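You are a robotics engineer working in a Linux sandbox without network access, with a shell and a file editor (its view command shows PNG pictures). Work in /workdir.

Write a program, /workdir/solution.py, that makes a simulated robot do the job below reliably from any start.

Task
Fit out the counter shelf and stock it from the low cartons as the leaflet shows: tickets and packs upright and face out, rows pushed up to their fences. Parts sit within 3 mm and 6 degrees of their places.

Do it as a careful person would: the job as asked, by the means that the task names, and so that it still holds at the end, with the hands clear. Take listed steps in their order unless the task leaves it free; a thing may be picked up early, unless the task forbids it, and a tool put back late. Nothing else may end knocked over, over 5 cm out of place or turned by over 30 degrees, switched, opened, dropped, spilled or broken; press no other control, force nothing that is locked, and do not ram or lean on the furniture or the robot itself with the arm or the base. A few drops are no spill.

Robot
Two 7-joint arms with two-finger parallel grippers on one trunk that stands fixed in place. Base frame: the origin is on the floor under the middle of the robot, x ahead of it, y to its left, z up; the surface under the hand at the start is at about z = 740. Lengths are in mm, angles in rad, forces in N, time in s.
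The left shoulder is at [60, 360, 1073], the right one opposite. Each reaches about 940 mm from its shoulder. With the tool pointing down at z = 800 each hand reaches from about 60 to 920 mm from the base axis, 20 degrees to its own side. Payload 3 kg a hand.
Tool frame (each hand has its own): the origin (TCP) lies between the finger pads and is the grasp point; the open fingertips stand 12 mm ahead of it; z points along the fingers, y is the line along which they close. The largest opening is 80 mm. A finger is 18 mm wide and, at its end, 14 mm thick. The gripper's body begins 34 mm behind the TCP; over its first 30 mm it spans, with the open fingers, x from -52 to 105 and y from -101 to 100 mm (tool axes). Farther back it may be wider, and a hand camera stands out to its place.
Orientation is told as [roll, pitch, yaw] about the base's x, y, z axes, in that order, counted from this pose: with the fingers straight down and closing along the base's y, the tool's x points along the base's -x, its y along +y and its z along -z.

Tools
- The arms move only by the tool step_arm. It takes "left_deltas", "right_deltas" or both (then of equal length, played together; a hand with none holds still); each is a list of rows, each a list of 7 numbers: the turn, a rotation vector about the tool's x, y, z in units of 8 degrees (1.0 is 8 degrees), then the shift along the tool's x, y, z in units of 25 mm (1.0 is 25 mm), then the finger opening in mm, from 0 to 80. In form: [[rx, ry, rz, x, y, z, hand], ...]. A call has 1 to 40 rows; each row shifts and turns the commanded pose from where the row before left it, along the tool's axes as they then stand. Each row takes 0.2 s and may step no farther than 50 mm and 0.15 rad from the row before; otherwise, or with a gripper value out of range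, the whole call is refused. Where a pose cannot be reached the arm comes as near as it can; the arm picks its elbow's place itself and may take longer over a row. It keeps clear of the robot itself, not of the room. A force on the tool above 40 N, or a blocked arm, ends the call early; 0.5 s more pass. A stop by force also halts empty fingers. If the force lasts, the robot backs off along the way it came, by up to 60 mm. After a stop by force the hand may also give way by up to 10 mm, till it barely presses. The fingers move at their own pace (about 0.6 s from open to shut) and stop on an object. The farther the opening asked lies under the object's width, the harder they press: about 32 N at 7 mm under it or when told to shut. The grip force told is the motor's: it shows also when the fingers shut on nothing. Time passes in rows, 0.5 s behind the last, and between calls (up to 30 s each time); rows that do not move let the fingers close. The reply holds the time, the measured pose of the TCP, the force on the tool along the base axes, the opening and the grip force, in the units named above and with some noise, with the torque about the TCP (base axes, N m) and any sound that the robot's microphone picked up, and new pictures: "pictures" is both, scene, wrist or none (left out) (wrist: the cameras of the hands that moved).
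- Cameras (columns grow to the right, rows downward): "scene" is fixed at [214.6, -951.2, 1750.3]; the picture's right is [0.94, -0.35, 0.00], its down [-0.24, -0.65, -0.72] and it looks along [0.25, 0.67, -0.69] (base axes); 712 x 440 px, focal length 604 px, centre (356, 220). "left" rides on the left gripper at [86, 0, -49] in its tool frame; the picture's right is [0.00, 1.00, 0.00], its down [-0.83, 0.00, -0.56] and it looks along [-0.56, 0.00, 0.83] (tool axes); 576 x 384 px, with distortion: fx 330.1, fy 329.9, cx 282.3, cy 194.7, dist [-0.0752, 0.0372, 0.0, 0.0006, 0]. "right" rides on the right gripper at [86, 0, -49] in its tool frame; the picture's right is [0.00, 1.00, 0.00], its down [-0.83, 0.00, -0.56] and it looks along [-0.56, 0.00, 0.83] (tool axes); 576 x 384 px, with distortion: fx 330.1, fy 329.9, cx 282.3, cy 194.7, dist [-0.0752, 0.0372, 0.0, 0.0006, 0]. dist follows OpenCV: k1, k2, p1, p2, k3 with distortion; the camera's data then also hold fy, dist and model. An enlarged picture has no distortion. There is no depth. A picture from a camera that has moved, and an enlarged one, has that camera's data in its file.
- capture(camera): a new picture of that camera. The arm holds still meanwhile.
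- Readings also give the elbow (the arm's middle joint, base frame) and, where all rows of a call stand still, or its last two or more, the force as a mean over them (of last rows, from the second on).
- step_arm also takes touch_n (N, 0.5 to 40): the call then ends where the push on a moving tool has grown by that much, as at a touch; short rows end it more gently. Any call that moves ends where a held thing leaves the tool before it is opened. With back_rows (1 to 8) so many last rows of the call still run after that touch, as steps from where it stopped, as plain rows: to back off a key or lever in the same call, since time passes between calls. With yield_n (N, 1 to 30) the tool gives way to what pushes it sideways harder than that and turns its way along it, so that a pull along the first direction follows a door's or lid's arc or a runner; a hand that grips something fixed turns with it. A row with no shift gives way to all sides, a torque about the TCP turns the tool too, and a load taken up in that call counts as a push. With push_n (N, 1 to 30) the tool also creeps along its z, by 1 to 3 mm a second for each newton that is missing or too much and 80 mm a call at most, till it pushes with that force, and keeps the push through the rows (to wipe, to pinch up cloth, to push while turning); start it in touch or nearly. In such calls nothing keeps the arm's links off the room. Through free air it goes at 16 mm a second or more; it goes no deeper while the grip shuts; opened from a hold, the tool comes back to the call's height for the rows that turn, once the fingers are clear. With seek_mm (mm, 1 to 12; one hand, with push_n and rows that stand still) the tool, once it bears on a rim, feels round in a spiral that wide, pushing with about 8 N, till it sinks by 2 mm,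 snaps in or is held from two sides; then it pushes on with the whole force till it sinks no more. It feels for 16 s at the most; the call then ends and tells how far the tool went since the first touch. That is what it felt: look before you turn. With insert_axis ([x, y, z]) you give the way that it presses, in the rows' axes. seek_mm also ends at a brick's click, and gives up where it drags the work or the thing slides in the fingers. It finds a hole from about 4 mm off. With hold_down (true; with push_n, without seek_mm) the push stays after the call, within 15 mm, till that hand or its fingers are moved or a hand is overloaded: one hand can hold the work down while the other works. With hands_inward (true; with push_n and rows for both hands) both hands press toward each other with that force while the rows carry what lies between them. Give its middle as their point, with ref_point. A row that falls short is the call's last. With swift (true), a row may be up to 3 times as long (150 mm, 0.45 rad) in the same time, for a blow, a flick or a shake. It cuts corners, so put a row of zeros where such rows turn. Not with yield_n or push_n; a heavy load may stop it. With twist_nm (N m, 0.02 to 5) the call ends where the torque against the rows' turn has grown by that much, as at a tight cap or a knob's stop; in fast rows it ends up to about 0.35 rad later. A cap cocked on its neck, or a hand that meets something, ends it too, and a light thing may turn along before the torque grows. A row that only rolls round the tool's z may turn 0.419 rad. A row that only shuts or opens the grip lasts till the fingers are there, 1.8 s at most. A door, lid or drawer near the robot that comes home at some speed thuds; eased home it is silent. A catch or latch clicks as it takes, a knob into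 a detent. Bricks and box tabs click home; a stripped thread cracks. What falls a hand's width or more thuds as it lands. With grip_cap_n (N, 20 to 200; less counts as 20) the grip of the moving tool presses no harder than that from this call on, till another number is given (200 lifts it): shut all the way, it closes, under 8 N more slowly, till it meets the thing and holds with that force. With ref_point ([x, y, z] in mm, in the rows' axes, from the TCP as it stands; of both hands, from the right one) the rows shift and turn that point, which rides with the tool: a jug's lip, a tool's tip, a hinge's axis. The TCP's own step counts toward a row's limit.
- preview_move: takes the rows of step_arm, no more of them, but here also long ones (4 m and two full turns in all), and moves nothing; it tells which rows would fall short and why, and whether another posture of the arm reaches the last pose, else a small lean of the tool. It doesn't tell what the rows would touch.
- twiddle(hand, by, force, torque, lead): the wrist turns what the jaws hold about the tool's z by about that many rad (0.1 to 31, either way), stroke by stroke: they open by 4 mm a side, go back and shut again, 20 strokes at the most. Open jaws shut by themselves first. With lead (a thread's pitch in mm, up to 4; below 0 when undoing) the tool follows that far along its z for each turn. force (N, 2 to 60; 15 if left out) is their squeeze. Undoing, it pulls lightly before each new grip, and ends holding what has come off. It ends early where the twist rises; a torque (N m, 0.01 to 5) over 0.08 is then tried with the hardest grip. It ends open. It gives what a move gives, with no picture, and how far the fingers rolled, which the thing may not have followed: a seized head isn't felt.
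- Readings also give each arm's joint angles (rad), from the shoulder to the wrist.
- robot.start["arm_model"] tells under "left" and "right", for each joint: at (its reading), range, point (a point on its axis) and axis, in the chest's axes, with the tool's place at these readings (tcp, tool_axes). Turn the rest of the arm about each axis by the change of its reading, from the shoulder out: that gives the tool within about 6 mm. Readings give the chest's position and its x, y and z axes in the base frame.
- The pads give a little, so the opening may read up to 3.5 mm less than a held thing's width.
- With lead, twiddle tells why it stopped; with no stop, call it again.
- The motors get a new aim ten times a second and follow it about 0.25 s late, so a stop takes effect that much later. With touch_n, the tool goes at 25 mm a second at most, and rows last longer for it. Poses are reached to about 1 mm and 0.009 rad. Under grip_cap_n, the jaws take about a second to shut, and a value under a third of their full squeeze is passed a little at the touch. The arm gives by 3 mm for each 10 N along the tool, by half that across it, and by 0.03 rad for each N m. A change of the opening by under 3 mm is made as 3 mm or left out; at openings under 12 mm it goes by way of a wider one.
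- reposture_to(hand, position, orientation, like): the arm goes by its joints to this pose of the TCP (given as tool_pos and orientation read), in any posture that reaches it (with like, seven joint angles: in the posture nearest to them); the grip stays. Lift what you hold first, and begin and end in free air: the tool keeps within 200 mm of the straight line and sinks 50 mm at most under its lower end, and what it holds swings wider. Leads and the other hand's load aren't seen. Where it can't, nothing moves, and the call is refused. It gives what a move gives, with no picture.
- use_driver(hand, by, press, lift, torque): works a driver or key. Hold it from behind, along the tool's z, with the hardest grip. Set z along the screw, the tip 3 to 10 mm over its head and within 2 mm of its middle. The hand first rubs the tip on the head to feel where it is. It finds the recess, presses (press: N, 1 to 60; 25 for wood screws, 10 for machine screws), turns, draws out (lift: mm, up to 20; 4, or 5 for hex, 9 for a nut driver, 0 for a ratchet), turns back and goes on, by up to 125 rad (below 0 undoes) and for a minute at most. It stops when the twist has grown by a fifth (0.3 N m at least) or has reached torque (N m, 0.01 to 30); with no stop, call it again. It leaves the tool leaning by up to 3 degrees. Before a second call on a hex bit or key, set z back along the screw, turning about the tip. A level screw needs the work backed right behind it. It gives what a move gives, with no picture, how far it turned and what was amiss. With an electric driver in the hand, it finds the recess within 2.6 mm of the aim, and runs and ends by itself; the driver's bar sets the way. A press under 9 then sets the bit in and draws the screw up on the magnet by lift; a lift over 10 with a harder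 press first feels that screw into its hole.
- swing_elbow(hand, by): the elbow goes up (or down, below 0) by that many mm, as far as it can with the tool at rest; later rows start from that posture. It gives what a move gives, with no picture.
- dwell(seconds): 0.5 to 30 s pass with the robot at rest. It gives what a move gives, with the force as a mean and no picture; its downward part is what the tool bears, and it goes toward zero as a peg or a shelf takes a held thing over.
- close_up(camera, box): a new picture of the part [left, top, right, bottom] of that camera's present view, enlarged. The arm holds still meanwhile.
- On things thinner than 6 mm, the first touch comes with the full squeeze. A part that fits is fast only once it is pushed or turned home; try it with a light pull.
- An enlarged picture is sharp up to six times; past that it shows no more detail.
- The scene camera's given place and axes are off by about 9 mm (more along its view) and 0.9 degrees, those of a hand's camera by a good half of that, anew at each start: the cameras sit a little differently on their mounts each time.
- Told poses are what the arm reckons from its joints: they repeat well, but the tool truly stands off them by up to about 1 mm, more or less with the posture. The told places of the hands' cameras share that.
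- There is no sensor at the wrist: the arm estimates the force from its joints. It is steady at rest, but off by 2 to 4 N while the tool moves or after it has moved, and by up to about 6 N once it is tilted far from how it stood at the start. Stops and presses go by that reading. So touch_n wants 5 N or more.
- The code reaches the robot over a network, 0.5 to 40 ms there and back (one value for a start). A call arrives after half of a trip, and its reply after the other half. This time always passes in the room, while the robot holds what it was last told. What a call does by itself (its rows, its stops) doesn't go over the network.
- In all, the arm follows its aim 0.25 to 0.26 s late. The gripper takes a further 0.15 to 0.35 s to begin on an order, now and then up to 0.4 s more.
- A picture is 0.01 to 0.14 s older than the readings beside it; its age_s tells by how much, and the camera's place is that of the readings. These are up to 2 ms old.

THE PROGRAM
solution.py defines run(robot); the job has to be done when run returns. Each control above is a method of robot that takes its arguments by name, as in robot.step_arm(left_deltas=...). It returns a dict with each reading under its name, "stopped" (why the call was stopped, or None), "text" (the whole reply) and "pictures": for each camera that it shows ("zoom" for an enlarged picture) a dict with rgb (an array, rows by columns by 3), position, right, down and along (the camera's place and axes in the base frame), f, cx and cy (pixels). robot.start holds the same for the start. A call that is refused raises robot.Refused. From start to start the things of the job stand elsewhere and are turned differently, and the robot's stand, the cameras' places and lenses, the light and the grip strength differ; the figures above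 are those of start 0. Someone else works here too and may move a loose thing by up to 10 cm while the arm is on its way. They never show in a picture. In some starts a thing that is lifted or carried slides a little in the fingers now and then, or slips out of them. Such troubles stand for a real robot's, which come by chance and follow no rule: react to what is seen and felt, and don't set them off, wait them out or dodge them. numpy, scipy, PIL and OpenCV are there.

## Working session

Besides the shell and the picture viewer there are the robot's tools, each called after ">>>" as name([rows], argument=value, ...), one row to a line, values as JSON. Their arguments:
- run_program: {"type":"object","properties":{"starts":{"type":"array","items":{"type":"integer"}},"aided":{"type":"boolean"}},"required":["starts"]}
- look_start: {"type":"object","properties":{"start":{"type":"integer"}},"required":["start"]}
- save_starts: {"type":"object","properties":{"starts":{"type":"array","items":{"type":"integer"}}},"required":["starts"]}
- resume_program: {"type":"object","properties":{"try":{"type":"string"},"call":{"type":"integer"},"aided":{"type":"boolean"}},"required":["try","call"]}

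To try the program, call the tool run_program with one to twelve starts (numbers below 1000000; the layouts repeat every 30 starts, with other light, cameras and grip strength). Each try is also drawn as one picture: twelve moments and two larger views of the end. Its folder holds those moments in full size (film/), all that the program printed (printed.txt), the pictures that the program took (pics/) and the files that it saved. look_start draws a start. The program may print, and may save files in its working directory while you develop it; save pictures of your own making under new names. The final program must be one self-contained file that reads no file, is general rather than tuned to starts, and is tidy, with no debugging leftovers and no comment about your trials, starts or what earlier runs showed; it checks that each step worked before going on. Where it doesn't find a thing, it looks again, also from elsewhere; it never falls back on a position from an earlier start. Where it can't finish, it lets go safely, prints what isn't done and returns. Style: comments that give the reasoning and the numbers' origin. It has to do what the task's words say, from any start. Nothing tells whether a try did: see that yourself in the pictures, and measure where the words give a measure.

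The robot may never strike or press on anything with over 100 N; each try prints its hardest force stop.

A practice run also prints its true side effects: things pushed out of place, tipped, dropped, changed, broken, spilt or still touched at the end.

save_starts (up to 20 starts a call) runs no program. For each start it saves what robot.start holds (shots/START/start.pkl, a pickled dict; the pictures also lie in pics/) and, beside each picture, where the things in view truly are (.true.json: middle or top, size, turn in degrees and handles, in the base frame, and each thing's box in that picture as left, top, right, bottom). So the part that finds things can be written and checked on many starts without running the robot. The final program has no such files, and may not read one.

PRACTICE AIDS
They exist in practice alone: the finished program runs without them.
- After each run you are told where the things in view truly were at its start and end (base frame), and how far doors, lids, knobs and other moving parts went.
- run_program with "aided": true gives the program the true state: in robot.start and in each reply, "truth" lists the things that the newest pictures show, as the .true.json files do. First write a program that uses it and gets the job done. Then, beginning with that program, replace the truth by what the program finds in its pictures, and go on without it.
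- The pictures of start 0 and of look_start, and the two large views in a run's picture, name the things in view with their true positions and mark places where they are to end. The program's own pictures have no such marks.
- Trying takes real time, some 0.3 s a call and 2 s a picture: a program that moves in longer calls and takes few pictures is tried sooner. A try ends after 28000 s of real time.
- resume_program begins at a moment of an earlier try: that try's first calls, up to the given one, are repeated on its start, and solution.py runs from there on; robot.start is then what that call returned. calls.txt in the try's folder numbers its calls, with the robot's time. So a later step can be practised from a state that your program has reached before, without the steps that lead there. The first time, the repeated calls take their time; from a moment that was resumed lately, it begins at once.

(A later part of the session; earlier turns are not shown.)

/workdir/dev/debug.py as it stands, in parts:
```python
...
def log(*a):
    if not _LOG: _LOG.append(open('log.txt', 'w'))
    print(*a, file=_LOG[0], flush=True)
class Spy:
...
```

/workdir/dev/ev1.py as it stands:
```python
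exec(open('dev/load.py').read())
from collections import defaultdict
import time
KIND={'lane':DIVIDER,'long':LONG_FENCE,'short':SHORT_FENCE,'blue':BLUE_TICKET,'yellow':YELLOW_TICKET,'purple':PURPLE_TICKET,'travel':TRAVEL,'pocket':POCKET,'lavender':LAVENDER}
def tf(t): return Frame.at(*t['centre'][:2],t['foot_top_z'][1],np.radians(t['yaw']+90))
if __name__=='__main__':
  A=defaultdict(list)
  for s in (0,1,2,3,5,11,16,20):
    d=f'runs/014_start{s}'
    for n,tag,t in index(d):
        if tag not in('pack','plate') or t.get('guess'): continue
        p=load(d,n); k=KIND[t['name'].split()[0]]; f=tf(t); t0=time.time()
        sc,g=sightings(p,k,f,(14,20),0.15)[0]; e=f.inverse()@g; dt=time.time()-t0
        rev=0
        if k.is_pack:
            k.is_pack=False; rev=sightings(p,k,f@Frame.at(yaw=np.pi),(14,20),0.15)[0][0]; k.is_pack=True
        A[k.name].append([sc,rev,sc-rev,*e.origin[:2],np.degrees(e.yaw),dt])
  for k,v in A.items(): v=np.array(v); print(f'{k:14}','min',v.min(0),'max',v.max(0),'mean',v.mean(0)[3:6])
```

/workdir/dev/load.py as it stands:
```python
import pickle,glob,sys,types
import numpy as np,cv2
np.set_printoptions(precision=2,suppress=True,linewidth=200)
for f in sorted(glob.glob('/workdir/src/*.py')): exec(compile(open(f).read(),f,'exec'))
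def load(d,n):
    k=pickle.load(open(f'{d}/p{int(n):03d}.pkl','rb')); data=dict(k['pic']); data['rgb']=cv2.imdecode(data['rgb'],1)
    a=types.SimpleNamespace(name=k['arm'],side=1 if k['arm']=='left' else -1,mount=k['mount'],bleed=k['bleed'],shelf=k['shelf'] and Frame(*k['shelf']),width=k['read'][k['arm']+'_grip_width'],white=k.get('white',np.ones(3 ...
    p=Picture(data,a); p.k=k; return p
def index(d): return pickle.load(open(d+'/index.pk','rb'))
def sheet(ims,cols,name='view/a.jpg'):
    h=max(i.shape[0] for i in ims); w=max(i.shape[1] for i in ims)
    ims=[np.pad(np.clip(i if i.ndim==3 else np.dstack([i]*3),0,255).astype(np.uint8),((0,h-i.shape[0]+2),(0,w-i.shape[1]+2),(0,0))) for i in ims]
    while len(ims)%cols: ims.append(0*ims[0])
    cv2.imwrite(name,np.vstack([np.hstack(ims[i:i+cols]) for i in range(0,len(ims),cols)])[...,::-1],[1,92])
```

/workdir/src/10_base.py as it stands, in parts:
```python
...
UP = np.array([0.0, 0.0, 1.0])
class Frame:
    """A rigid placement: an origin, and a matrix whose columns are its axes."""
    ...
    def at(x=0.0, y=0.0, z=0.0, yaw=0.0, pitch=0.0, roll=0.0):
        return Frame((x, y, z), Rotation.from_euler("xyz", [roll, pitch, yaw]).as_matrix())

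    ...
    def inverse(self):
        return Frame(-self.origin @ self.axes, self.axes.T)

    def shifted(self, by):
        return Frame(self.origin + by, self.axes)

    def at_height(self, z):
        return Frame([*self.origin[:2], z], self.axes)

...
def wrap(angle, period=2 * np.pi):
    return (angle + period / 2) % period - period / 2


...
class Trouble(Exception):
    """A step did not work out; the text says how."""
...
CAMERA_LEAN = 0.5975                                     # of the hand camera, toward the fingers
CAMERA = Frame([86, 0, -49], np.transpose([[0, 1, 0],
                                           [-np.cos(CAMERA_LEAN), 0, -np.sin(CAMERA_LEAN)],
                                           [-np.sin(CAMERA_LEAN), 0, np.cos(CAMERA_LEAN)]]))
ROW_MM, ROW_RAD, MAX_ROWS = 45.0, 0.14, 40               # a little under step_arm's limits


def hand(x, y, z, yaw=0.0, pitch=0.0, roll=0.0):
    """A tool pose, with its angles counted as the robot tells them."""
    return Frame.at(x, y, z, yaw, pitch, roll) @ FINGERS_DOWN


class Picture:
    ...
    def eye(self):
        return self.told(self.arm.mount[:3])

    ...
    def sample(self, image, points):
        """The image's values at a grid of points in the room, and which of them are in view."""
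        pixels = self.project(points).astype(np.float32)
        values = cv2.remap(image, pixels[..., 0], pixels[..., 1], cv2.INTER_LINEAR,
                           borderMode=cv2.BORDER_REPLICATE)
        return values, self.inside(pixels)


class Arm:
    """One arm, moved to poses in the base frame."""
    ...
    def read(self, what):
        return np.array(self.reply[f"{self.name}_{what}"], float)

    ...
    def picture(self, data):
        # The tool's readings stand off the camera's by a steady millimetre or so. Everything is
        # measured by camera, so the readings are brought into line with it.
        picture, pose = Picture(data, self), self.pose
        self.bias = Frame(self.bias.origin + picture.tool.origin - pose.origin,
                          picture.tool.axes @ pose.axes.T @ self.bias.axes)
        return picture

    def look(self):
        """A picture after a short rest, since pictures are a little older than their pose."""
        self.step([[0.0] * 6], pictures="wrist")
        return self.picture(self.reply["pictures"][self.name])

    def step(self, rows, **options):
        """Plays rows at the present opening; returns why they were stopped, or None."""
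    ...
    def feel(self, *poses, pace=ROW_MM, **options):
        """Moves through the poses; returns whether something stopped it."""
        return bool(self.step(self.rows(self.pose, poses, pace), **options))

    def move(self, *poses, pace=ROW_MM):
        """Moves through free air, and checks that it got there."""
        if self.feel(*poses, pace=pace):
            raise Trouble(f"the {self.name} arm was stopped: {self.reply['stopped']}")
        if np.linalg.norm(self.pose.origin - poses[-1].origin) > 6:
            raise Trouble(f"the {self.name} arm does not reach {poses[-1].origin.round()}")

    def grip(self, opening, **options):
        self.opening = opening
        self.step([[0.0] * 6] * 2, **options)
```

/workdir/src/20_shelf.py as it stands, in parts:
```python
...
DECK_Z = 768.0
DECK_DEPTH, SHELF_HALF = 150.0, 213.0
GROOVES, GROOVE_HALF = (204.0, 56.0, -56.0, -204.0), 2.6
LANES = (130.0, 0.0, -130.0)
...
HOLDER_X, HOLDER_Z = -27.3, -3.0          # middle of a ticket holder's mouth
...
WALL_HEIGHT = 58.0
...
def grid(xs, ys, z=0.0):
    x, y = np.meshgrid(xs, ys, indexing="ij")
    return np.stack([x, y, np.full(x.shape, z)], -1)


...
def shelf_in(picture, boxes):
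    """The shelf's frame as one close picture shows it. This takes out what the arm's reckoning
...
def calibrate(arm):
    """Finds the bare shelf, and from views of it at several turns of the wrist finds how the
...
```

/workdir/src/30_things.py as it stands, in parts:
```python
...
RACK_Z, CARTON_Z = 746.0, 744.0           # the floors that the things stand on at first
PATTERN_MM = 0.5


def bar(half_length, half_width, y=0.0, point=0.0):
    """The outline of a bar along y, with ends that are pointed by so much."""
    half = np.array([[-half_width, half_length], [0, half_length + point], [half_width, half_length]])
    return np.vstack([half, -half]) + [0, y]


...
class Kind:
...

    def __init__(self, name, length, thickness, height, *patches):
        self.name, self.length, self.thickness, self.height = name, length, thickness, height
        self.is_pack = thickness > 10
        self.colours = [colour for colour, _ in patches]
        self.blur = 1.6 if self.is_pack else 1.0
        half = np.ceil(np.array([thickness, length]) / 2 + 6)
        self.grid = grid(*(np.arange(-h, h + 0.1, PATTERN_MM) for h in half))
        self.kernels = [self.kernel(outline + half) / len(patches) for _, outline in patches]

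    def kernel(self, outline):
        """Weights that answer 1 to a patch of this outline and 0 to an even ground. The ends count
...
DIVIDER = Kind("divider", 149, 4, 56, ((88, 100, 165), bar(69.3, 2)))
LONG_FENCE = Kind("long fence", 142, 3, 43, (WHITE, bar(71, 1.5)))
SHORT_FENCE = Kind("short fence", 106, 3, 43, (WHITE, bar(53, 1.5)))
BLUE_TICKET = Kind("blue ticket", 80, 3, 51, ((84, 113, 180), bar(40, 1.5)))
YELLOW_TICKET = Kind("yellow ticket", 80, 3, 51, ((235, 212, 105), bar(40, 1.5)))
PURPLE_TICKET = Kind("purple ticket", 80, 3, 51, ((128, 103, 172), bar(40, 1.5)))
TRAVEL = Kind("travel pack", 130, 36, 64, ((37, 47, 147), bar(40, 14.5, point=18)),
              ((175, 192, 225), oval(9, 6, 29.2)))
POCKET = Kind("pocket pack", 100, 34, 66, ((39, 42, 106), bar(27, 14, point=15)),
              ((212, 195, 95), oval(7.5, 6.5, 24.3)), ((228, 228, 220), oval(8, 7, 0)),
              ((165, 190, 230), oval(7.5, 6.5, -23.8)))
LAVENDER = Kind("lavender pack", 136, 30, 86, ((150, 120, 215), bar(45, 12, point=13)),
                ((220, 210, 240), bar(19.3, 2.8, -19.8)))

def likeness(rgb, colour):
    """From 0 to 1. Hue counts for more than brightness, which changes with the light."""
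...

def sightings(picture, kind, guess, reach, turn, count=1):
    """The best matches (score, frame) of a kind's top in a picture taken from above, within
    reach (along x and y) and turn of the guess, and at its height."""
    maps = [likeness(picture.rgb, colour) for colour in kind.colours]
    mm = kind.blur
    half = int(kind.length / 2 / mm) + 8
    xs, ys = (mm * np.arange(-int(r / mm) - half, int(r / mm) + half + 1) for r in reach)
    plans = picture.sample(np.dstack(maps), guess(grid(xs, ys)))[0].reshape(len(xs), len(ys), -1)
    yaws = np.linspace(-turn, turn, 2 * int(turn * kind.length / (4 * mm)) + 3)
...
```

View /workdir/view/a.jpg

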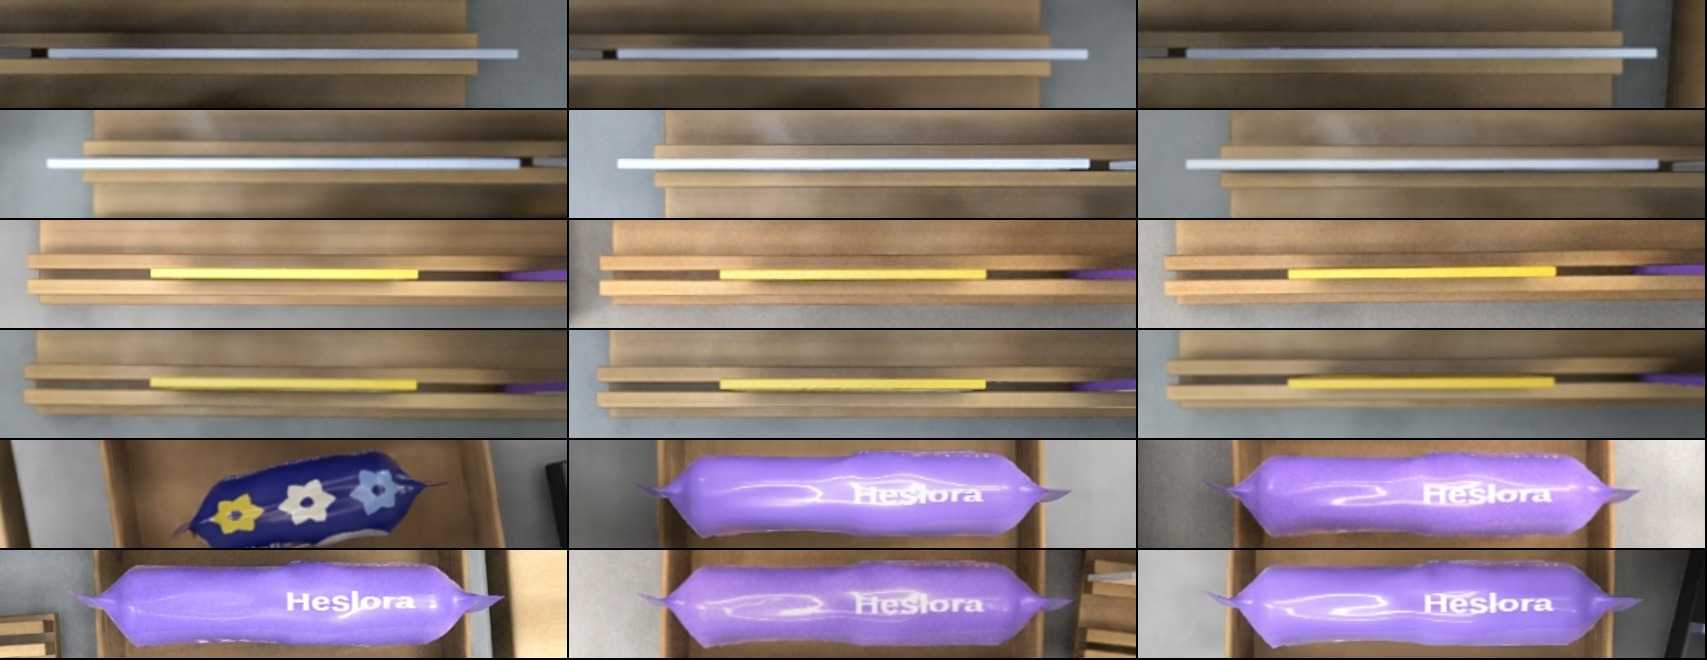

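```bash
cd /workdir && python3 - <<'E'
import re
s=open('src/30_things.py').read()
s=s.replace('''    def __init__(self, name, length, thickness, height, *patches):
        self.name, self.length, self.thickness, self.height = name, length, thickness, height
        self.is_pack = thickness > 10
''','''    def __init__(self, name, length, thickness, height, *patches, lettered=False):
        self.name, self.length, self.thickness, self.height = name, length, thickness, height
        self.is_pack, self.lettered = thickness > 10, lettered
        self.end = patches[0][1][:, 1].max()
''')
s=s.replace("((220, 210, 240), bar(19.3, 2.8, -19.8)))","((220, 210, 240), bar(19.3, 2.8, -19.8)), lettered=True)").replace("(235, 212, 105)","(240, 212, 98)")
a=s.index('def sightings'); 
s=s[:a]+'''def lettering(picture, frame):
    """How much the brightness varies along the right half of a top. Letters make it vary; a
    streak of glare, which is just as white, does not."""
    band = picture.sample(picture.grey, frame(grid(np.arange(-2, 2.1), np.arange(-38, -2, 0.5))))[0]
    return np.mean(abs(gaussian_filter1d(band.mean(0), 1, order=1)))


def ends_show(picture, kind, frame):
    """Whether the colour changes at both ends of a plate, which tells it from a longer one."""
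    ys = kind.end * np.array([1, 1, -1, -1]) + [-2, 2, 2, -2]
    shades = np.log(picture.sample(picture.rgb, frame(grid([-0.5, 0, 0.5], ys)))[0].mean(0) + 8)
    return np.linalg.norm(shades[::2] - shades[1::2], axis=1).min() > 0.2


def sightings(picture, kind, guess, reach, turn, count=1):
    """The best matches (score, frame) of a kind's top in a picture taken from above, within
    reach (along x and y) and turn of the guess, and at its height."""
    maps = np.dstack([likeness(picture.rgb, colour) for colour in kind.colours])
    mm = kind.blur
    half = int(kind.length / 2 / mm) + 8
    xs, ys = (mm * np.arange(-int(r / mm) - half, int(r / mm) + half + 1) for r in reach)
    plan = picture.sample(maps, guess(grid(xs, ys)))[0]
    yaws = np.linspace(-turn, turn, 2 * int(turn * kind.length / (4 * mm)) + 3)
    if kind.is_pack:
        yaws = np.concatenate([yaws, yaws + np.pi])
    square = grid(*[mm * np.arange(-half, half + 1)] * 2)
    scores = []
    for yaw in yaws:
        where = np.float32((Frame.at(yaw=-yaw)(square) - kind.grid[0, 0]) / PATTERN_MM)
        turned = cv2.remap(kind.kernels, where[..., 1], where[..., 0], cv2.INTER_LINEAR)
        scores.append(cv2.matchTemplate(plan, turned, cv2.TM_CCORR))
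    best, which = np.max(scores, 0), np.argmax(scores, 0)

    def refined(start):
        def placed(x):
            return start @ Frame.at(x[0], x[1], 0, x[2] / 50)

        fit = minimize(lambda x: -np.vdot(picture.sample(maps, placed(x)(kind.grid))[0], kind.kernels),
                       np.zeros(3), method="Nelder-Mead",
                       options=dict(initial_simplex=0.7 * np.eye(4, 3), xatol=0.03, fatol=1))
        return -fit.fun, placed(fit.x)

    found = []
    for _ in range(count):
        i, j = np.unravel_index(best.argmax(), best.shape)
        score, frame = refined(guess @ Frame.at(xs[i + half], ys[j + half], 0, yaws[which[i, j]]))
        if kind.lettered and lettering(picture, frame @ HALF_TURN) > lettering(picture, frame):
            score, frame = refined(frame @ HALF_TURN)
        found.append((score, frame))
        di, dj = int((kind.thickness / 2 + 14) / mm), int(0.6 * kind.length / mm)
        best[max(i - di, 0):i + di, max(j - dj, 0):j + dj] = -1
    return sorted(found, key=lambda sighting: -sighting[0])


'''
s=s.replace("self.kernels = [self.kernel(outline + half) / len(patches) for _, outline in patches]","self.kernels = np.dstack([self.kernel(outline + half) for _, outline in patches]) / len(patches)")
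s=s.replace("PATTERN_MM = 0.5\n","PATTERN_MM = 0.5\nHALF_TURN = Frame.at(yaw=np.pi)\n")
open('src/30_things.py','w').write(s)
E
cat > /tmp/a.py <<'E'
__name__='x'; exec(open('dev/ev1.py').read())
A=defaultdict(list)
for s in (0,1,2,3,5,11,16,20):
    d=f'runs/014_start{s}'
    for n,tag,t in index(d):
        if tag not in('pack','plate') or (s==5 and t.get('guess')): continue
        p=load(d,n); k=KIND[t['name'].split()[0]]; f=tf(t)
        for q in KIND.values():
            if q.is_pack!=k.is_pack: continue
            sc,g=sightings(p,q,f.at_height(f.origin[2]-k.height+q.height),(14,30),0.15)[0]
            if not k.is_pack and not ends_show(p,q,g): sc=0
            A[k.name,q.name].append(sc)
            if q is k is LAVENDER: A['letter','letter'].append(lettering(p,g)/lettering(p,g@HALF_TURN))
for (k,q),v in A.items():
    if k==q: print(k,'MIN',round(min(v),2))
    elif max(v)>0.2: print('   ',k,'as',q,round(max(v),2))
E
python3 /tmp/a.py
```

```text
divider MIN 0.46
long fence MIN 0.49
short fence MIN 0.65
yellow ticket MIN 0.3
lavender pack MIN 0.44
letter MIN 3.62
    pocket pack as travel pack 0.3
pocket pack MIN 0.41
    pocket pack as lavender pack 0.22
travel pack MIN 0.45
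    travel pack as pocket pack 0.25
    travel pack as lavender pack 0.25
blue ticket MIN 0.69
    blue ticket as purple ticket 0.24
purple ticket MIN 0.69
```

```bash
cd /workdir && python3 - <<'E'
s=open('src/30_things.py').read()
s=s.replace("(240, 212, 98)","(238, 214, 108)").replace("lettered=True)\n","lettered=True)\nPACKS = (TRAVEL, POCKET, LAVENDER)\n")
s+='''def genuine(picture, kind, score, frame):
    """Whether a sighting is of this kind, and not of one that looks somewhat like it."""
    if not kind.is_pack:
        return score > 0.28 and ends_show(picture, kind, frame)
    return score > 0.18 and all(
        score > sightings(picture, other, frame.shifted(UP * (other.height - kind.height)),
                          (12, 16), 0.1)[0][0]
        for other in PACKS if other is not kind)


'''
open('src/30_things.py','w').write(s)
s=open('src/10_base.py').read()
s=s.replace('''    def grip(self, opening, **options):
        self.opening = opening
        self.step([[0.0] * 6] * 2, **options)
''','''    def way_to(self, goal, height=CLEAR_Z):
        """The poses of a way that leads straight up, across at a safe height, and straight down."""
        pose = self.pose
        return (pose.at_height(max(pose.origin[2], height)),
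                goal.at_height(max(goal.origin[2], height)), goal)

    def look_down(self, eye, yaw=0.0):
        """A picture straight down from this point, or from as near to it as the arm comes."""
        tilted = hand(0, 0, 0, yaw - self.side * np.pi / 2, CAMERA_LEAN)
        goal = tilted.shifted(eye - tilted(CAMERA(self.mount[:3])))
        near = np.linalg.norm(goal.origin - self.pose.origin) < 30
        self.opening = 80.0
        if self.feel(*([goal] if near else self.way_to(goal))):
            raise Trouble(f"the {self.name} arm was stopped: {self.reply['stopped']}")
        return self.look()

    def stretch(self, place):
        """How far out from the shoulder a place lies."""
        return np.hypot(*(place.origin[:2] - [SHOULDER[0], self.side * SHOULDER[1]]))

    def grip(self, opening, **options):
        self.opening = opening
        self.step([[0.0] * 6] * 2, **options)
''').replace('''# a little under step_arm's limits
''','''# a little under step_arm's limits
SHOULDER, REACH = (60.0, 360.0), 795.0                   # level reach with the fingers down
CLEAR_Z = 900.0                                          # an empty hand passes over everything
''')
open('src/10_base.py','w').write(s)
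E
cat > src/40_job.py <<'E'
# ---------------------------------------------------------------- the job

SEAT_DEPTH = 12.0          # every slot's floor lies this far under the deck
FINGER_GAP = 16.5          # a finger's thickness, and room to open a little
VIEW_HEIGHT = 155.0        # the longest thing just fills a picture from here


def grip_on(arm, kind):
    """The tool's pose in the frame of a thing that it holds, with the camera to the arm's own side.
    A pack is taken high, so that the gripper's body clears the taller packs beside it; a long
    plate is taken off its middle, so that the camera sees its end."""
    if kind.is_pack:
        return hand(0, 0, -12 if kind is LAVENDER else -9, -arm.side * np.pi / 2)
    return hand(0, arm.side * max(0, kind.length / 2 - 60), -14, -arm.side * np.pi / 2)


def box_of(kind, frame):
    return (frame @ Frame([0, 0, -kind.height / 2]),
            np.array([kind.thickness, kind.length, kind.height]) / 2 + 2)


class Job:
    def __init__(self, robot):
        self.arms = [Arm(robot, "left"), Arm(robot, "right")]
        self.shelf = Frame.at(500, 40, DECK_Z)
        self.parked = set()
        self.known = {}
        self.placed = []

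    def park(self, arm):
        if arm not in self.parked:
            y = self.shelf.origin[1] + arm.side * 470
            arm.move(*arm.way_to(hand(420, y, 1050, -arm.side * 0.8), 950))
            self.parked.add(arm)

    def use(self, arm):
        for other in self.arms:
            if other is not arm:
                self.park(other)
        self.parked.discard(arm)
        return arm

    def nearest(self, *places):
        return min(self.arms, key=lambda arm: max(arm.stretch(place) for place in places))

    def survey(self, kind, shift):
        found = []
        for x, y in ((40, 370), (40, -350)) if kind.is_pack else ((-135, 0),):
            middle = self.shelf @ Frame([x + shift[0], y + shift[1], 0])
            arm = self.use(self.nearest(middle))
            if kind.is_pack:
                picture = arm.look_down(middle.at_height(1150).origin)
                found += [seen for seen in sightings(picture, kind, middle.at_height(CARTON_Z + kind.height), (290, 130), 0.45, 4)
                          if genuine(picture, kind, *seen)]
            else:
                picture = arm.look_down(middle.at_height(1100).origin, arm.side * np.pi / 2)
                found += sightings(picture, kind, middle.at_height(RACK_Z + kind.height), (110, 230), 0.15, 5)
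        best = max([score for score, _ in found], default=1)
        return [frame for score, frame in found if (kind.is_pack or score > 0.55 * best) and not self.on_shelf(frame)]

    def on_shelf(self, frame):
        x, y, _ = self.shelf.inverse()(frame.origin)
        return x > -40 and abs(y) < SHELF_HALF

    def inspect(self, arm, kind, frame, reach=(14, 40)):
        for _ in range(4):
            picture = arm.look_down(frame.origin + VIEW_HEIGHT * UP, wrap(frame.yaw, np.pi))
            score, seen = sightings(picture, kind, frame, reach, 0.15)[0]
            log('see', kind.name, arm.robot.n, round(score, 2), seen.origin, round(np.degrees(seen.yaw), 1), true_of(arm, kind, seen))
            off, frame = abs((frame.inverse() @ seen).origin), seen
            if off[0] < kind.thickness / 6 + 2 and off[1] < 8:
                break
        return frame if genuine(picture, kind, score, frame) else None

    def find(self, kind, seat):
        goal = self.shelf @ seat
        known = self.known.setdefault(kind, [])
        for shift in (None, (0, 0), (-70, 50), (70, -50)):
            if shift:
                known += self.survey(kind, shift)
            if kind.is_pack:
                known.sort(key=lambda frame: (-self.nearest(frame).stretch(goal), frame.origin[0]))
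            elif kind in (DIVIDER, LONG_FENCE):
                known.sort(key=lambda frame: abs(frame.origin[1] - goal.origin[1]))
            while known:
                frame = known.pop(0)
                arm = self.use(self.nearest(frame) if kind.is_pack else self.nearest(frame, goal))
                frame = self.inspect(arm, kind, frame)
                if frame:
                    return arm, frame
        raise Trouble("it was not found")

    def take(self, arm, kind, frame):
        grasp = frame @ grip_on(arm, kind)
        arm.opening = kind.thickness + (12 if kind.is_pack else 9)
        arm.move(grasp.at_height(frame.origin[2] + 55), grasp.at_height(frame.origin[2] + 18))
        if arm.feel(grasp, touch_n=8) and arm.pose.origin[2] > grasp.origin[2] + 2:
            raise Trouble("the fingers met something")
        arm.grip(0, grip_cap_n=20 if kind.is_pack else 200)
        if abs(arm.width - kind.thickness) > 2:
            raise Trouble("the fingers did not close on it")
        arm.look(); held(arm, kind, 'gripped')
        arm.move(arm.pose.shifted(15 * UP), pace=5); held(arm, kind, 'lifted')

    def carry(self, arm, kind, seat, above):
        """Carries what is held to above its seat; returns the tool's pose for the seat."""
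        goal = arm.shelf @ seat.shifted(above) @ grip_on(arm, kind)
        arm.move(*arm.way_to(goal, (862 if kind.is_pack else 830) + kind.height))
        picture = arm.look(); held(arm, kind, 'carried')
        boxes = [box_of(k, arm.shelf @ place) for k, place in self.placed + [(kind, seat.shifted(above))]]
        shelf = arm.shelf if kind.is_pack else shelf_in(picture, boxes)
        log('local', shelf(seat.origin) - arm.shelf(seat.origin))
        return shelf @ seat @ grip_on(arm, kind)

    def let_go(self, arm, kind):
        arm.grip(max(12, kind.thickness + 3))
        arm.move(arm.pose.shifted(45 * UP), pace=12)

    def fit(self, kind, x, y, mouth=0.0):
        seat = Frame([x, y, kind.height - SEAT_DEPTH])
        arm, frame = self.find(kind, seat)
        if kind is DIVIDER:
            seat = seat @ Frame.at(yaw=arm.side * np.pi / 2)
        self.take(arm, kind, frame)
        depth = SEAT_DEPTH + mouth
        back = np.array([-6.0 if kind is DIVIDER else 0, 0, 0])
        goal = self.carry(arm, kind, seat, back + (depth + 10) * UP)
        arm.move(goal.shifted(back / 2 + (depth + 4) * UP))
        arm.move(goal.shifted((depth + 3) * UP))
        arm.feel(goal.shifted(-4 * UP), pace=2, touch_n=6)
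        log('touch', arm.pose.origin - goal.origin)
        if arm.pose.origin[2] > goal.origin[2] + 3:
            arm.step([[0.0] * 6] * 3, push_n=8, seek_mm=3)
            log('SEEK', arm.pose.origin - goal.origin)
        self.let_go(arm, kind)
        self.placed.append((kind, seat))
        seen = self.inspect(arm, kind, arm.shelf @ seat, (6, 6))
        log('placed', seen and ((arm.shelf @ seat).inverse() @ seen).origin)

    def stand(self, arm, kind, seat):
        goal = self.carry(arm, kind, seat, np.array([2, 0, 50]))
        arm.move(goal.shifted(30 * UP), goal.shifted(10 * UP), pace=12)
        arm.feel(goal.shifted(-4 * UP), pace=2, touch_n=5)
        log('touch', arm.pose.origin - goal.origin)
        self.let_go(arm, kind)

    def push(self, kind, seat, gap):
        back, y = seat.origin[0] + kind.thickness / 2, seat.origin[1]
        arm = self.use(self.nearest(self.shelf @ seat))

        def tips(x, z):
            return arm.shelf @ hand(x, y, z, 0, 0.14) @ Frame([-9, 0, -12])

        low = kind.height - 43
        arm.opening = 0.4 * kind.length
        if back + gap + 26 > DECK_DEPTH:
            arm.move(*arm.way_to(tips(back + gap + 4, WALL_HEIGHT + 5)))
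            arm.move(tips(DECK_DEPTH - 24, WALL_HEIGHT + 5), pace=4)
            arm.feel(tips(DECK_DEPTH - 24, low), touch_n=8)
        else:
            arm.move(*arm.way_to(tips(back + gap + 4, low)))
        arm.feel(tips(back - 0.5, low), pace=3, touch_n=8)
        log('pushed', arm.pose.origin - tips(back, low).origin); arm.look(); lane(arm, kind)
        arm.move(tips(back + 3, low), tips(back + 8, kind.height + 15), pace=12)
        return arm

    def stock(self, kind, y, index):
        seat = Frame([(index + 0.5) * kind.thickness, y, kind.height])
        gap = FINGER_GAP if index else 0.3
        spot = seat.shifted([gap, 0, 0])
        arm, frame = self.find(kind, seat)
        self.take(arm, kind, frame)
        if arm.stretch(self.shelf @ spot) > REACH and kind is TRAVEL:
            relay = Frame([kind.thickness / 2 + 8, 0, kind.height])
            raise Trouble('relay')
        self.stand(arm, kind, spot)
        seen = self.inspect(arm, kind, arm.shelf @ spot, (8, 10)); lane(arm, kind)
        log('stood', seen and ((arm.shelf @ spot).inverse() @ seen).origin)
        if index:
            arm = self.push(kind, seat, gap)
            seen = self.inspect(arm, kind, arm.shelf @ seat, (8, 10)); lane(arm, kind)
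            log('placed', seen and ((arm.shelf @ seat).inverse() @ seen).origin)
        self.placed.append((kind, seat))

    def steps(self):
        yield from ((self.fit, DIVIDER, 75.0, y) for y in GROOVES)
        for kind, y in zip((LONG_FENCE, SHORT_FENCE, LONG_FENCE), LANES):
            yield self.fit, kind, -2.1, y
        for kind, y in zip((BLUE_TICKET, YELLOW_TICKET, PURPLE_TICKET), LANES):
            yield self.fit, kind, HOLDER_X, y, HOLDER_Z
        for kind, y, count in zip(PACKS, LANES, (3, 3, 4)):
            yield from ((self.stock, kind, y, index) for index in range(count))

    def run(self):
        for arm in self.arms:
            calibrate(self.use(arm))
            self.shelf = arm.shelf
        for step, kind, *where in self.steps():
            log('=====', kind.name, where)
            try:
                step(kind, *where)
            except Trouble as trouble:
                print(kind.name, where, trouble); log('TROUBLE', trouble)
                for arm in self.arms:
                    if arm not in self.parked:
                        if arm.opening == 0:
                            arm.feel(arm.pose.at_height(790), touch_n=6)
                            self.let_go(arm, kind)
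                        arm.look_down(arm.pose.at_height(1100).origin)
        self.use(None)


def run(robot):
    Job(robot).run()
E
python3 - <<'E'
print('travel pack 130 long vs middle lane 108 wide!')
E
```

```text
travel pack 130 long vs middle lane 108 wide!
```

```bash
cd /workdir && python3 - <<'E'
s=open('src/40_job.py').read()
s=s.replace('''            relay = Frame([kind.thickness / 2 + 8, 0, kind.height])
            raise Trouble('relay')
''','''            relay = Frame([kind.thickness / 2 + 8, LANES[2], kind.height])
            self.stand(arm, kind, relay)
            arm = self.use(self.nearest(self.shelf @ spot))
            self.take(arm, kind, self.inspect(arm, kind, arm.shelf @ relay))
''')
open('src/40_job.py','w').write(s)
s=open('dev/debug.py').read()
s+='''
_NAMES={'divider':'lane','long fence':'long','short fence':'short'}
def _true(arm, kind, near):
    nm=_NAMES.get(kind.name,kind.name.split()[0])
    T=[t for t in (arm.robot.truth or []) if t['name'].startswith(nm) and np.linalg.norm(t['centre']-near)<60]
    return min(T,key=lambda t:np.linalg.norm(t['centre']-near)) if T else None
def true_of(arm, kind, frame):
    c=frame([0,0,-kind.height/2]); t=_true(arm,kind,c)
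    return t and f"err {c-t['centre']} yaw {t['yaw']+90} tilt {t['tilt']}"
def held(arm, kind, tag):
    f=arm.pose@grip_on(arm,kind).inverse()@Frame([0,0,-kind.height/2]); t=_true(arm,kind,f.origin)
    log('HELD',tag,arm.robot.n,kind.name,t and f"{f.inverse()(t['centre'])} tilt {t['tilt']}")
def lane(arm, kind):
    log('LANE',[(x['name'][:3],arm.shelf.inverse()(x['centre']).round(1).tolist(),x['yaw'],x['tilt']) for x in arm.robot.truth or [] if x['name'][:4]==kind.name[:4] and abs(x['centre'][1]-arm.shelf.origin[1])<200])
_run=run
def run(robot): _run(Spy(robot))
'''
open('dev/debug.py','w').write(s)
E
cat > build.sh <<'E'
#!/bin/sh
# ./build.sh [debug]
cd /workdir; if [ -n "$1" ]; then cat src/*.py dev/debug.py > solution.py; else cat src/*.py > solution.py; fi; python3 -m py_compile solution.py
E
chmod +x build.sh; ./build.sh d
```

```text
(no output)
```

>>> run_program(starts=[16], aided=true)

```text
start 16: the program crashed; ended at 620 s after 336 calls; force stops 1, the hardest at 47 N; side effects: none; picture: runs/015_start16/film.png
truly, at the start (base frame, mm): lane divider middle [344.0, 145.0, 774.0], turned -86.0 degrees; lane divider middle [357.0, -54.0, 774.0], turned -86.0 degrees; lane divider middle [374.0, 147.0, 774.0], turned -86.0 degrees; lane divider middle [388.0, -52.0, 774.0], turned -86.0 degrees; long front fence middle [309.0, 192.0, 767.0], turned -86.0 degrees; blue price ticket middle [297.0, -84.0, 771.0], turned -86.0 degrees; short front fence middle [320.0, 43.0, 767.0], turned -86.0 degrees; yellow price ticket middle [280.0, 166.0, 771.0], turned -86.0 degrees; long front fence middle [330.0, -105.0, 767.0], turned -86.0 degrees; purple price ticket middle [289.0, 41.0, 771.0], turned -86.0 degrees; lavender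 wipes pack middle [341.0, 452.0, 787.0], turned -104.0 degrees; pocket wipes pack middle [402.0, 435.0, 777.0], turned -107.0 degrees; travel wipes pack middle [463.0, 418.0, 776.0], turned -104.0 degrees; lavender wipes pack middle [523.0, 401.0, 787.0], turned 74.0 degrees; pocket wipes pack middle [584.0, 384.0, 777.0], turned -103.0 degrees; travel wipes pack middle [304.0, -281.0, 776.0], turned -89.0 degrees
truly, at the end (base frame, mm): lane divider middle [543.0, 106.0, 784.0], turned 0.0 degrees; lane divider middle [542.0, -154.0, 784.0], turned 180.0 degrees; lane divider middle [542.0, 255.0, 784.0], turned 0.0 degrees; lane divider middle [542.0, -5.0, 784.0], turned -180.0 degrees; long front fence middle [303.0, 198.0, 767.0], turned -86.0 degrees; blue price ticket middle [439.0, 180.0, 782.0], turned -90.0 degrees; short front fence middle [465.0, 50.0, 778.0], turned -90.0 degrees; yellow price ticket middle [440.0, 50.0, 781.0], turned -90.0 degrees; long front fence middle [465.0, -80.0, 777.0], turned -90.0 degrees; purple price ticket middle [440.0, -80.0, 781.0], turned -90.0 degrees; lavender wipes pack middle [341.0, 452.0, 787.0], turned -104.0 degrees; pocket wipes pack middle [483.0, 50.0, 801.0], turned -90.0 degrees; travel wipes pack middle [462.0, 418.0, 776.0], turned -105.0 degrees; lavender wipes pack middle [523.0, 401.0, 787.0], turned 74.0 degrees; pocket wipes pack middle [517.0, 50.0, 801.0], turned -90.0 degrees; travel wipes pack middle [304.0, -281.0, 776.0], turned -89.0 degrees
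long fence [-2.1, 130.0] the left arm was stopped: stopped in row 3 (left hand): the held thing left the tool; the commanded pose is now the measured one
travel pack [130.0, 0] the right arm does not reach [ 305. -281.  826.]
travel pack [130.0, 1] the right arm does not reach [ 420. -420. 1050.]
travel pack [130.0, 2] the right arm does not reach [575. 180. 832.]
pocket pack [0.0, 2] the fingers did not close on it
lavender pack [-130.0, 0] the left arm does not reach [342. 454. 848.]
Traceback (most recent call last):
  File "solution.py", line 873, in run
    def run(robot): _run(Spy(robot))
                    ~~~~^^^^^^^^^^^^
  File "solution.py", line 824, in run
    Job(robot).run()
    ~~~~~~~~~~~~~~^^
  File "solution.py", line 811, in run
    step(kind, *where)
    ~~~~^^^^^^^^^^^^^^
  File "solution.py", line 780, in stock
    self.take(arm, kind, frame)
    ~~~~~~~~~^^^^^^^^^^^^^^^^^^
  File "solution.py", line 704, in take
    arm.move(grasp.at_height(frame.origin[2] + 55), grasp.at_height(frame.origin[2] + 18))
    ~~~~~~~~^^^^^^^^^^^^^^^^^^^^^^^^^^^^^^^^^^^^^^^^^^^^^^^^^^^^^^^^^^^^^^^^^^^^^^^^^^^^^^
  File "solution.py", line 218, in move
    if self.feel(*poses, pace=pace):
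       ~~~~~~~~~^^^^^^^^^^^^^^^^^^^
  File "solution.py", line 214, in feel
    return bool(self.step(self.rows(self.pose, poses, pace), **options))
                ~~~~~~~~~^^^^^^^^^^^^^^^^^^^^^^^^^^^^^^^^^^^^^^^^^^^^^^
  File "solution.py", line 186, in step
    self.reply = self.robot.step_arm(**deltas, **options)
                 ~~~~~~~~~~~~~~~~~~~^^^^^^^^^^^^^^^^^^^^^
  File "solution.py", line 839, in g
    r = f(**k); s.n += 1
Refused: 351.0123320844397 is not a number from -60 to 60
```

```bash
cd /workdir; grep -vE "^   #" runs/015_start16/log.txt | cut -c1-150 | head -150
```

```text
===== divider [75.0, 204.0]
see divider 27 0.55 [374.92 148.73 802.  ] 4.0 err [0.92 1.73 0.  ] yaw 4.0 tilt 0
HELD gripped 31 divider [-0.36 -1.71  0.72] tilt 0
HELD lifted 32 divider [-0.33 -1.12  0.32] tilt 0
HELD carried 34 divider [-0.98  0.01  1.13] tilt 1
local [ 0.   -0.15 -0.22]
touch [ 0.19 -0.48 -0.82]
see divider 41 0.4 [542.84 259.45 812.06] 90.3 err [0.84 3.45 0.06] yaw 90.0 tilt 5
see divider 43 0.41 [542.98 259.47 812.06] 90.4 err [0.98 3.47 0.06] yaw 90.0 tilt 5
placed [ 4.02 -0.4   0.  ]
===== divider [75.0, 56.0]
see divider 45 0.55 [344.07 146.67 802.  ] 4.1 err [0.07 1.67 0.  ] yaw 4.0 tilt 0
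HELD gripped 49 divider [-0.08 -1.73  0.53] tilt 0
HELD lifted 50 divider [-0.56 -1.68  0.92] tilt 0
HELD carried 52 divider [-0.7  -0.08  0.32] tilt 0
local [-0.08 -0.12 -0.29]
touch [-0.1  -0.36 -0.47]
see divider 59 0.4 [542.76 107.29 812.06] 90.3 err [-0.24  1.29  0.06] yaw 90.0 tilt 0
placed [-0.16 -0.04  0.  ]
===== divider [75.0, -56.0]
see divider 62 0.3 [297.17 -51.56 802.  ] 3.9 None
see divider 64 0.59 [390.47 -52.19 802.  ] 4.0 err [ 1.47 -0.19  0.  ] yaw 4.0 tilt 0
HELD gripped 68 divider [-0.94 -0.72  0.43] tilt 0
HELD lifted 69 divider [-1.61 -1.18  0.23] tilt 0
HELD carried 71 divider [ 0.56 -1.74 -0.16] tilt 0
local [-0.    0.14  0.4 ]
touch [0.05 0.39 0.26]
see divider 78 0.31 [542.49  -4.94 811.39] -89.9 err [ 0.49  0.06 -0.61] yaw -90.0 tilt 0
placed [-0.7 -1.3  0. ]
===== divider [75.0, -204.0]
see divider 80 0.6 [359.   -54.08 802.  ] 3.8 err [ 1.   -0.08  0.  ] yaw 4.0 tilt 0
HELD gripped 84 divider [-1.   -0.19  0.37] tilt 0
HELD lifted 85 divider [-0.88 -0.3   0.87] tilt 0
HELD carried 87 divider [ 0.24 -1.36  0.08] tilt 1
local [ 0.18 -0.28  0.23]
touch [ 0.64 -0.34  0.34]
see divider 94 0.27 [ 543.38 -154.41  811.39] -90.4 err [ 1.38 -0.41 -0.61] yaw 270.0 tilt 0
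placed None
===== long fence [-2.1, 130.0]
see long fence 99 0.68 [310.81 193.56 789.  ] 3.9 err [0.81 1.56 0.5 ] yaw 4.0 tilt 0
HELD gripped 103 long fence [-0.5  -1.58 -0.91] tilt 0
HELD lifted 104 long fence [-0.95 -0.95 -0.11] tilt 0
TROUBLE the left arm was stopped: stopped in row 3 (left hand): the held thing left the tool; the commanded pose is now the measured one
===== short fence [-2.1, 0.0]
see short fence 114 0.83 [320.68  44.63 789.  ] 3.8 err [0.68 1.63 0.5 ] yaw 4.0 tilt 0
HELD gripped 118 short fence [-0.62 -0.2  -0.9 ] tilt 0
HELD lifted 119 short fence [-0.17  0.47 -0.4 ] tilt 0
HELD carried 121 short fence [-0.54  0.37 -0.25] tilt 0
local [-0.14 -0.03 -0.1 ]
touch [ 0.1  -0.52 10.4 ]
SEEK [ 0.2  -1.42  0.3 ]
see short fence 129 0.68 [465.89  51.4  799.06] -0.2 err [ 0.89  1.4  -0.44] yaw 0.0 tilt 1
placed [0.22 0.02 0.  ]
===== long fence [-2.1, -130.0]
see long fence 132 0.63 [ 331.28 -105.51  789.  ] 3.9 err [ 1.28 -0.51  0.5 ] yaw 4.0 tilt 0
HELD gripped 136 long fence [-1.64 -0.4   0.57] tilt 0
HELD lifted 137 long fence [-2.   -0.97 -0.01] tilt 0
HELD carried 139 long fence [-0.98 -1.28  0.34] tilt 0
local [-0.11  0.29 -0.07]
touch [ 0.06 -0.07  0.88]
see long fence 146 0.44 [466.24 -80.07 798.39] -0.1 err [ 1.24 -0.07 -0.11] yaw 0.0 tilt 0
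placed [-0.39 -0.48  0.  ]
===== blue ticket [-27.3, 130.0, -3.0]
see blue ticket 151 0.75 [295.24 -82.32 797.  ] 3.9 err [-0.76  1.68  0.5 ] yaw 4.0 tilt 4
HELD gripped 155 blue ticket [-0.5  -1.24  0.84] tilt 1
HELD lifted 156 blue ticket [ 0.13 -0.99 -0.27] tilt 0
HELD carried 158 blue ticket [ 0.01 -1.27 -0.29] tilt 0
local [-0.14  0.4   0.05]
touch [ 0.31 -0.06 -0.42]
see blue ticket 165 0.64 [439.37 180.97 807.06] -0.1 err [ 0.37  0.97 -0.44] yaw 0.0 tilt 1
placed [-0.99 -0.38  0.  ]
===== yellow ticket [-27.3, 0.0, -3.0]
see yellow ticket 169 0.52 [277.38 166.86 797.  ] 3.1 err [-0.62  0.86  0.5 ] yaw 3.0 tilt 2
HELD gripped 173 yellow ticket [-0.03 -0.25  0.  ] tilt 0
HELD lifted 174 yellow ticket [-0.82 -0.4  -0.4 ] tilt 0
HELD carried 176 yellow ticket [-0.77 -0.78 -0.78] tilt 0
local [ 0.14  0.21 -0.05]
touch [ 0.07 -0.8   0.78]
see yellow ticket 183 0.59 [440.55  50.94 807.06] -0.1 err [0.55 0.94 0.56] yaw 0.0 tilt 0
placed [ 0.08 -0.41  0.  ]
===== purple ticket [-27.3, -130.0, -3.0]
see purple ticket 188 0.72 [285.67  41.51 797.  ] 3.6 err [0.67 0.51 0.5 ] yaw 4.0 tilt 0
HELD gripped 192 purple ticket [-1.21  0.83  0.36] tilt 0
HELD lifted 193 purple ticket [-0.71  0.79  0.46] tilt 0
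HELD carried 195 purple ticket [-0.83  0.59  0.2 ] tilt 1
local [ 0.09 -0.01  0.03]
touch [0.62 0.14 7.57]
SEEK [ 0.02 -0.76  0.07]
see purple ticket 203 0.52 [441.39 -79.99 806.39] 0.1 err [ 1.39  0.01 -0.11] yaw 0.0 tilt 0
placed [-0.03 -0.42  0.  ]
===== travel pack [130.0, 0]
see travel pack 211 0.56 [ 305.18 -281.1   808.  ] 1.7 err [ 1.18 -0.1   0.  ] yaw 1.0 tilt 0
TROUBLE the right arm does not reach [ 305. -281.  826.]
===== travel pack [130.0, 1]
see travel pack 216 0.22 [ 436.35 -311.19  808.  ] 10.1 None
HELD gripped 220 travel pack None
HELD lifted 221 travel pack None
HELD carried 223 travel pack None
local [0. 0. 0.]
touch [0.23 0.14 6.16]
see travel pack 229 0.14 [542.95 175.68 831.39] 7.7 None
LANE []
stood None
TROUBLE the right arm does not reach [ 420. -420. 1050.]
===== travel pack [130.0, 2]
see travel pack 234 0.15 [ 455.96 -178.57  808.  ] -10.0 None
see travel pack 236 0.12 [ 462.18 -173.33  808.  ] -1.3 None
see travel pack 238 0.54 [ 494.12 -280.98  808.  ] -0.5 None
HELD gripped 242 travel pack None
HELD lifted 243 travel pack None
HELD carried 245 travel pack None
local [0. 0. 0.]
TROUBLE the right arm does not reach [575. 180. 832.]
===== pocket pack [0.0, 0]
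see pocket pack 260 0.57 [402.53 436.42 810.  ] -17.3 err [0.53 1.42 0.  ] yaw -17.0 tilt 0
HELD gripped 264 pocket pack [-0.35 -1.39  0.09] tilt 0
HELD lifted 265 pocket pack [ 0.09 -1.8   0.59] tilt 0
HELD carried 267 pocket pack [-0.41 -1.53 -6.88] tilt 0
local [0. 0. 0.]
touch [-0.15 -0.34  6.62]
see pocket pack 273 0.54 [485.09  50.83 834.06] 0.1 err [0.09 1.83 0.06] yaw 0.0 tilt 0
LANE [('poc', [17.2, -2.4, 32.9], -90.0, 0)]
stood [ 0.01 -0.57  0.  ]
===== pocket pack [0.0, 1]
see pocket pack 275 0.51 [584.55 385.71 810.  ] -13.5 err [0.55 1.71 0.  ] yaw -13.0 tilt 0
HELD gripped 279 pocket pack [-0.14 -2.06 -0.43] tilt 0
HELD lifted 280 pocket pack [-0.55 -1.45 -0.73] tilt 0
HELD carried 282 pocket pack [-0.92 -1.79  0.  ] tilt 0
local [0. 0. 0.]
touch [ 0.15 -0.78 -1.96]
see pocket pack 288 0.52 [535.12  51.44 834.06] 0.1 err [0.12 1.44 0.06] yaw 0.0 tilt 0
LANE [('poc', [15.2, -1.4, 32.9], -90.0, 0), ('poc', [67.2, -1.4, 32.9], -90.0, 0)]
stood [-0.16 -0.01  0.  ]
pushed [-0.89 -0.08  0.23]
LANE [('poc', [15.2, -1.4, 32.9], -90.0, 0), ('poc', [49.2, -1.4, 32.9], -90.0, 0)]
see pocket pack 294 0.54 [517.47  51.35 834.06] 0.5 err [0.47 1.35 0.06] yaw 0.0 tilt 0
LANE [('poc', [15.2, -1.4, 32.9], -90.0, 0), ('poc', [49.2, -1.4, 32.9], -90.0, 0)]
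placed [-1.31 -0.08  0.  ]
===== pocket pack [0.0, 2]
see pocket pack 314 0.19 [470.55 448.69 810.  ] -15.4 None
TROUBLE the fingers did not close on it
===== lavender pack [-130.0, 0]
see lavender pack 330 0.59 [341.99 453.67 830.  ] -14.2 err [0.99 1.67 0.  ] yaw -14.0 tilt 0
TROUBLE the left arm does not reach [342. 454. 848.]
===== lavender pack [-130.0, 1]
see lavender pack 335 0.58 [523.94 402.48 830.  ] 163.6 err [0.94 1.48 0.  ] yaw 164.0 tilt 0
```

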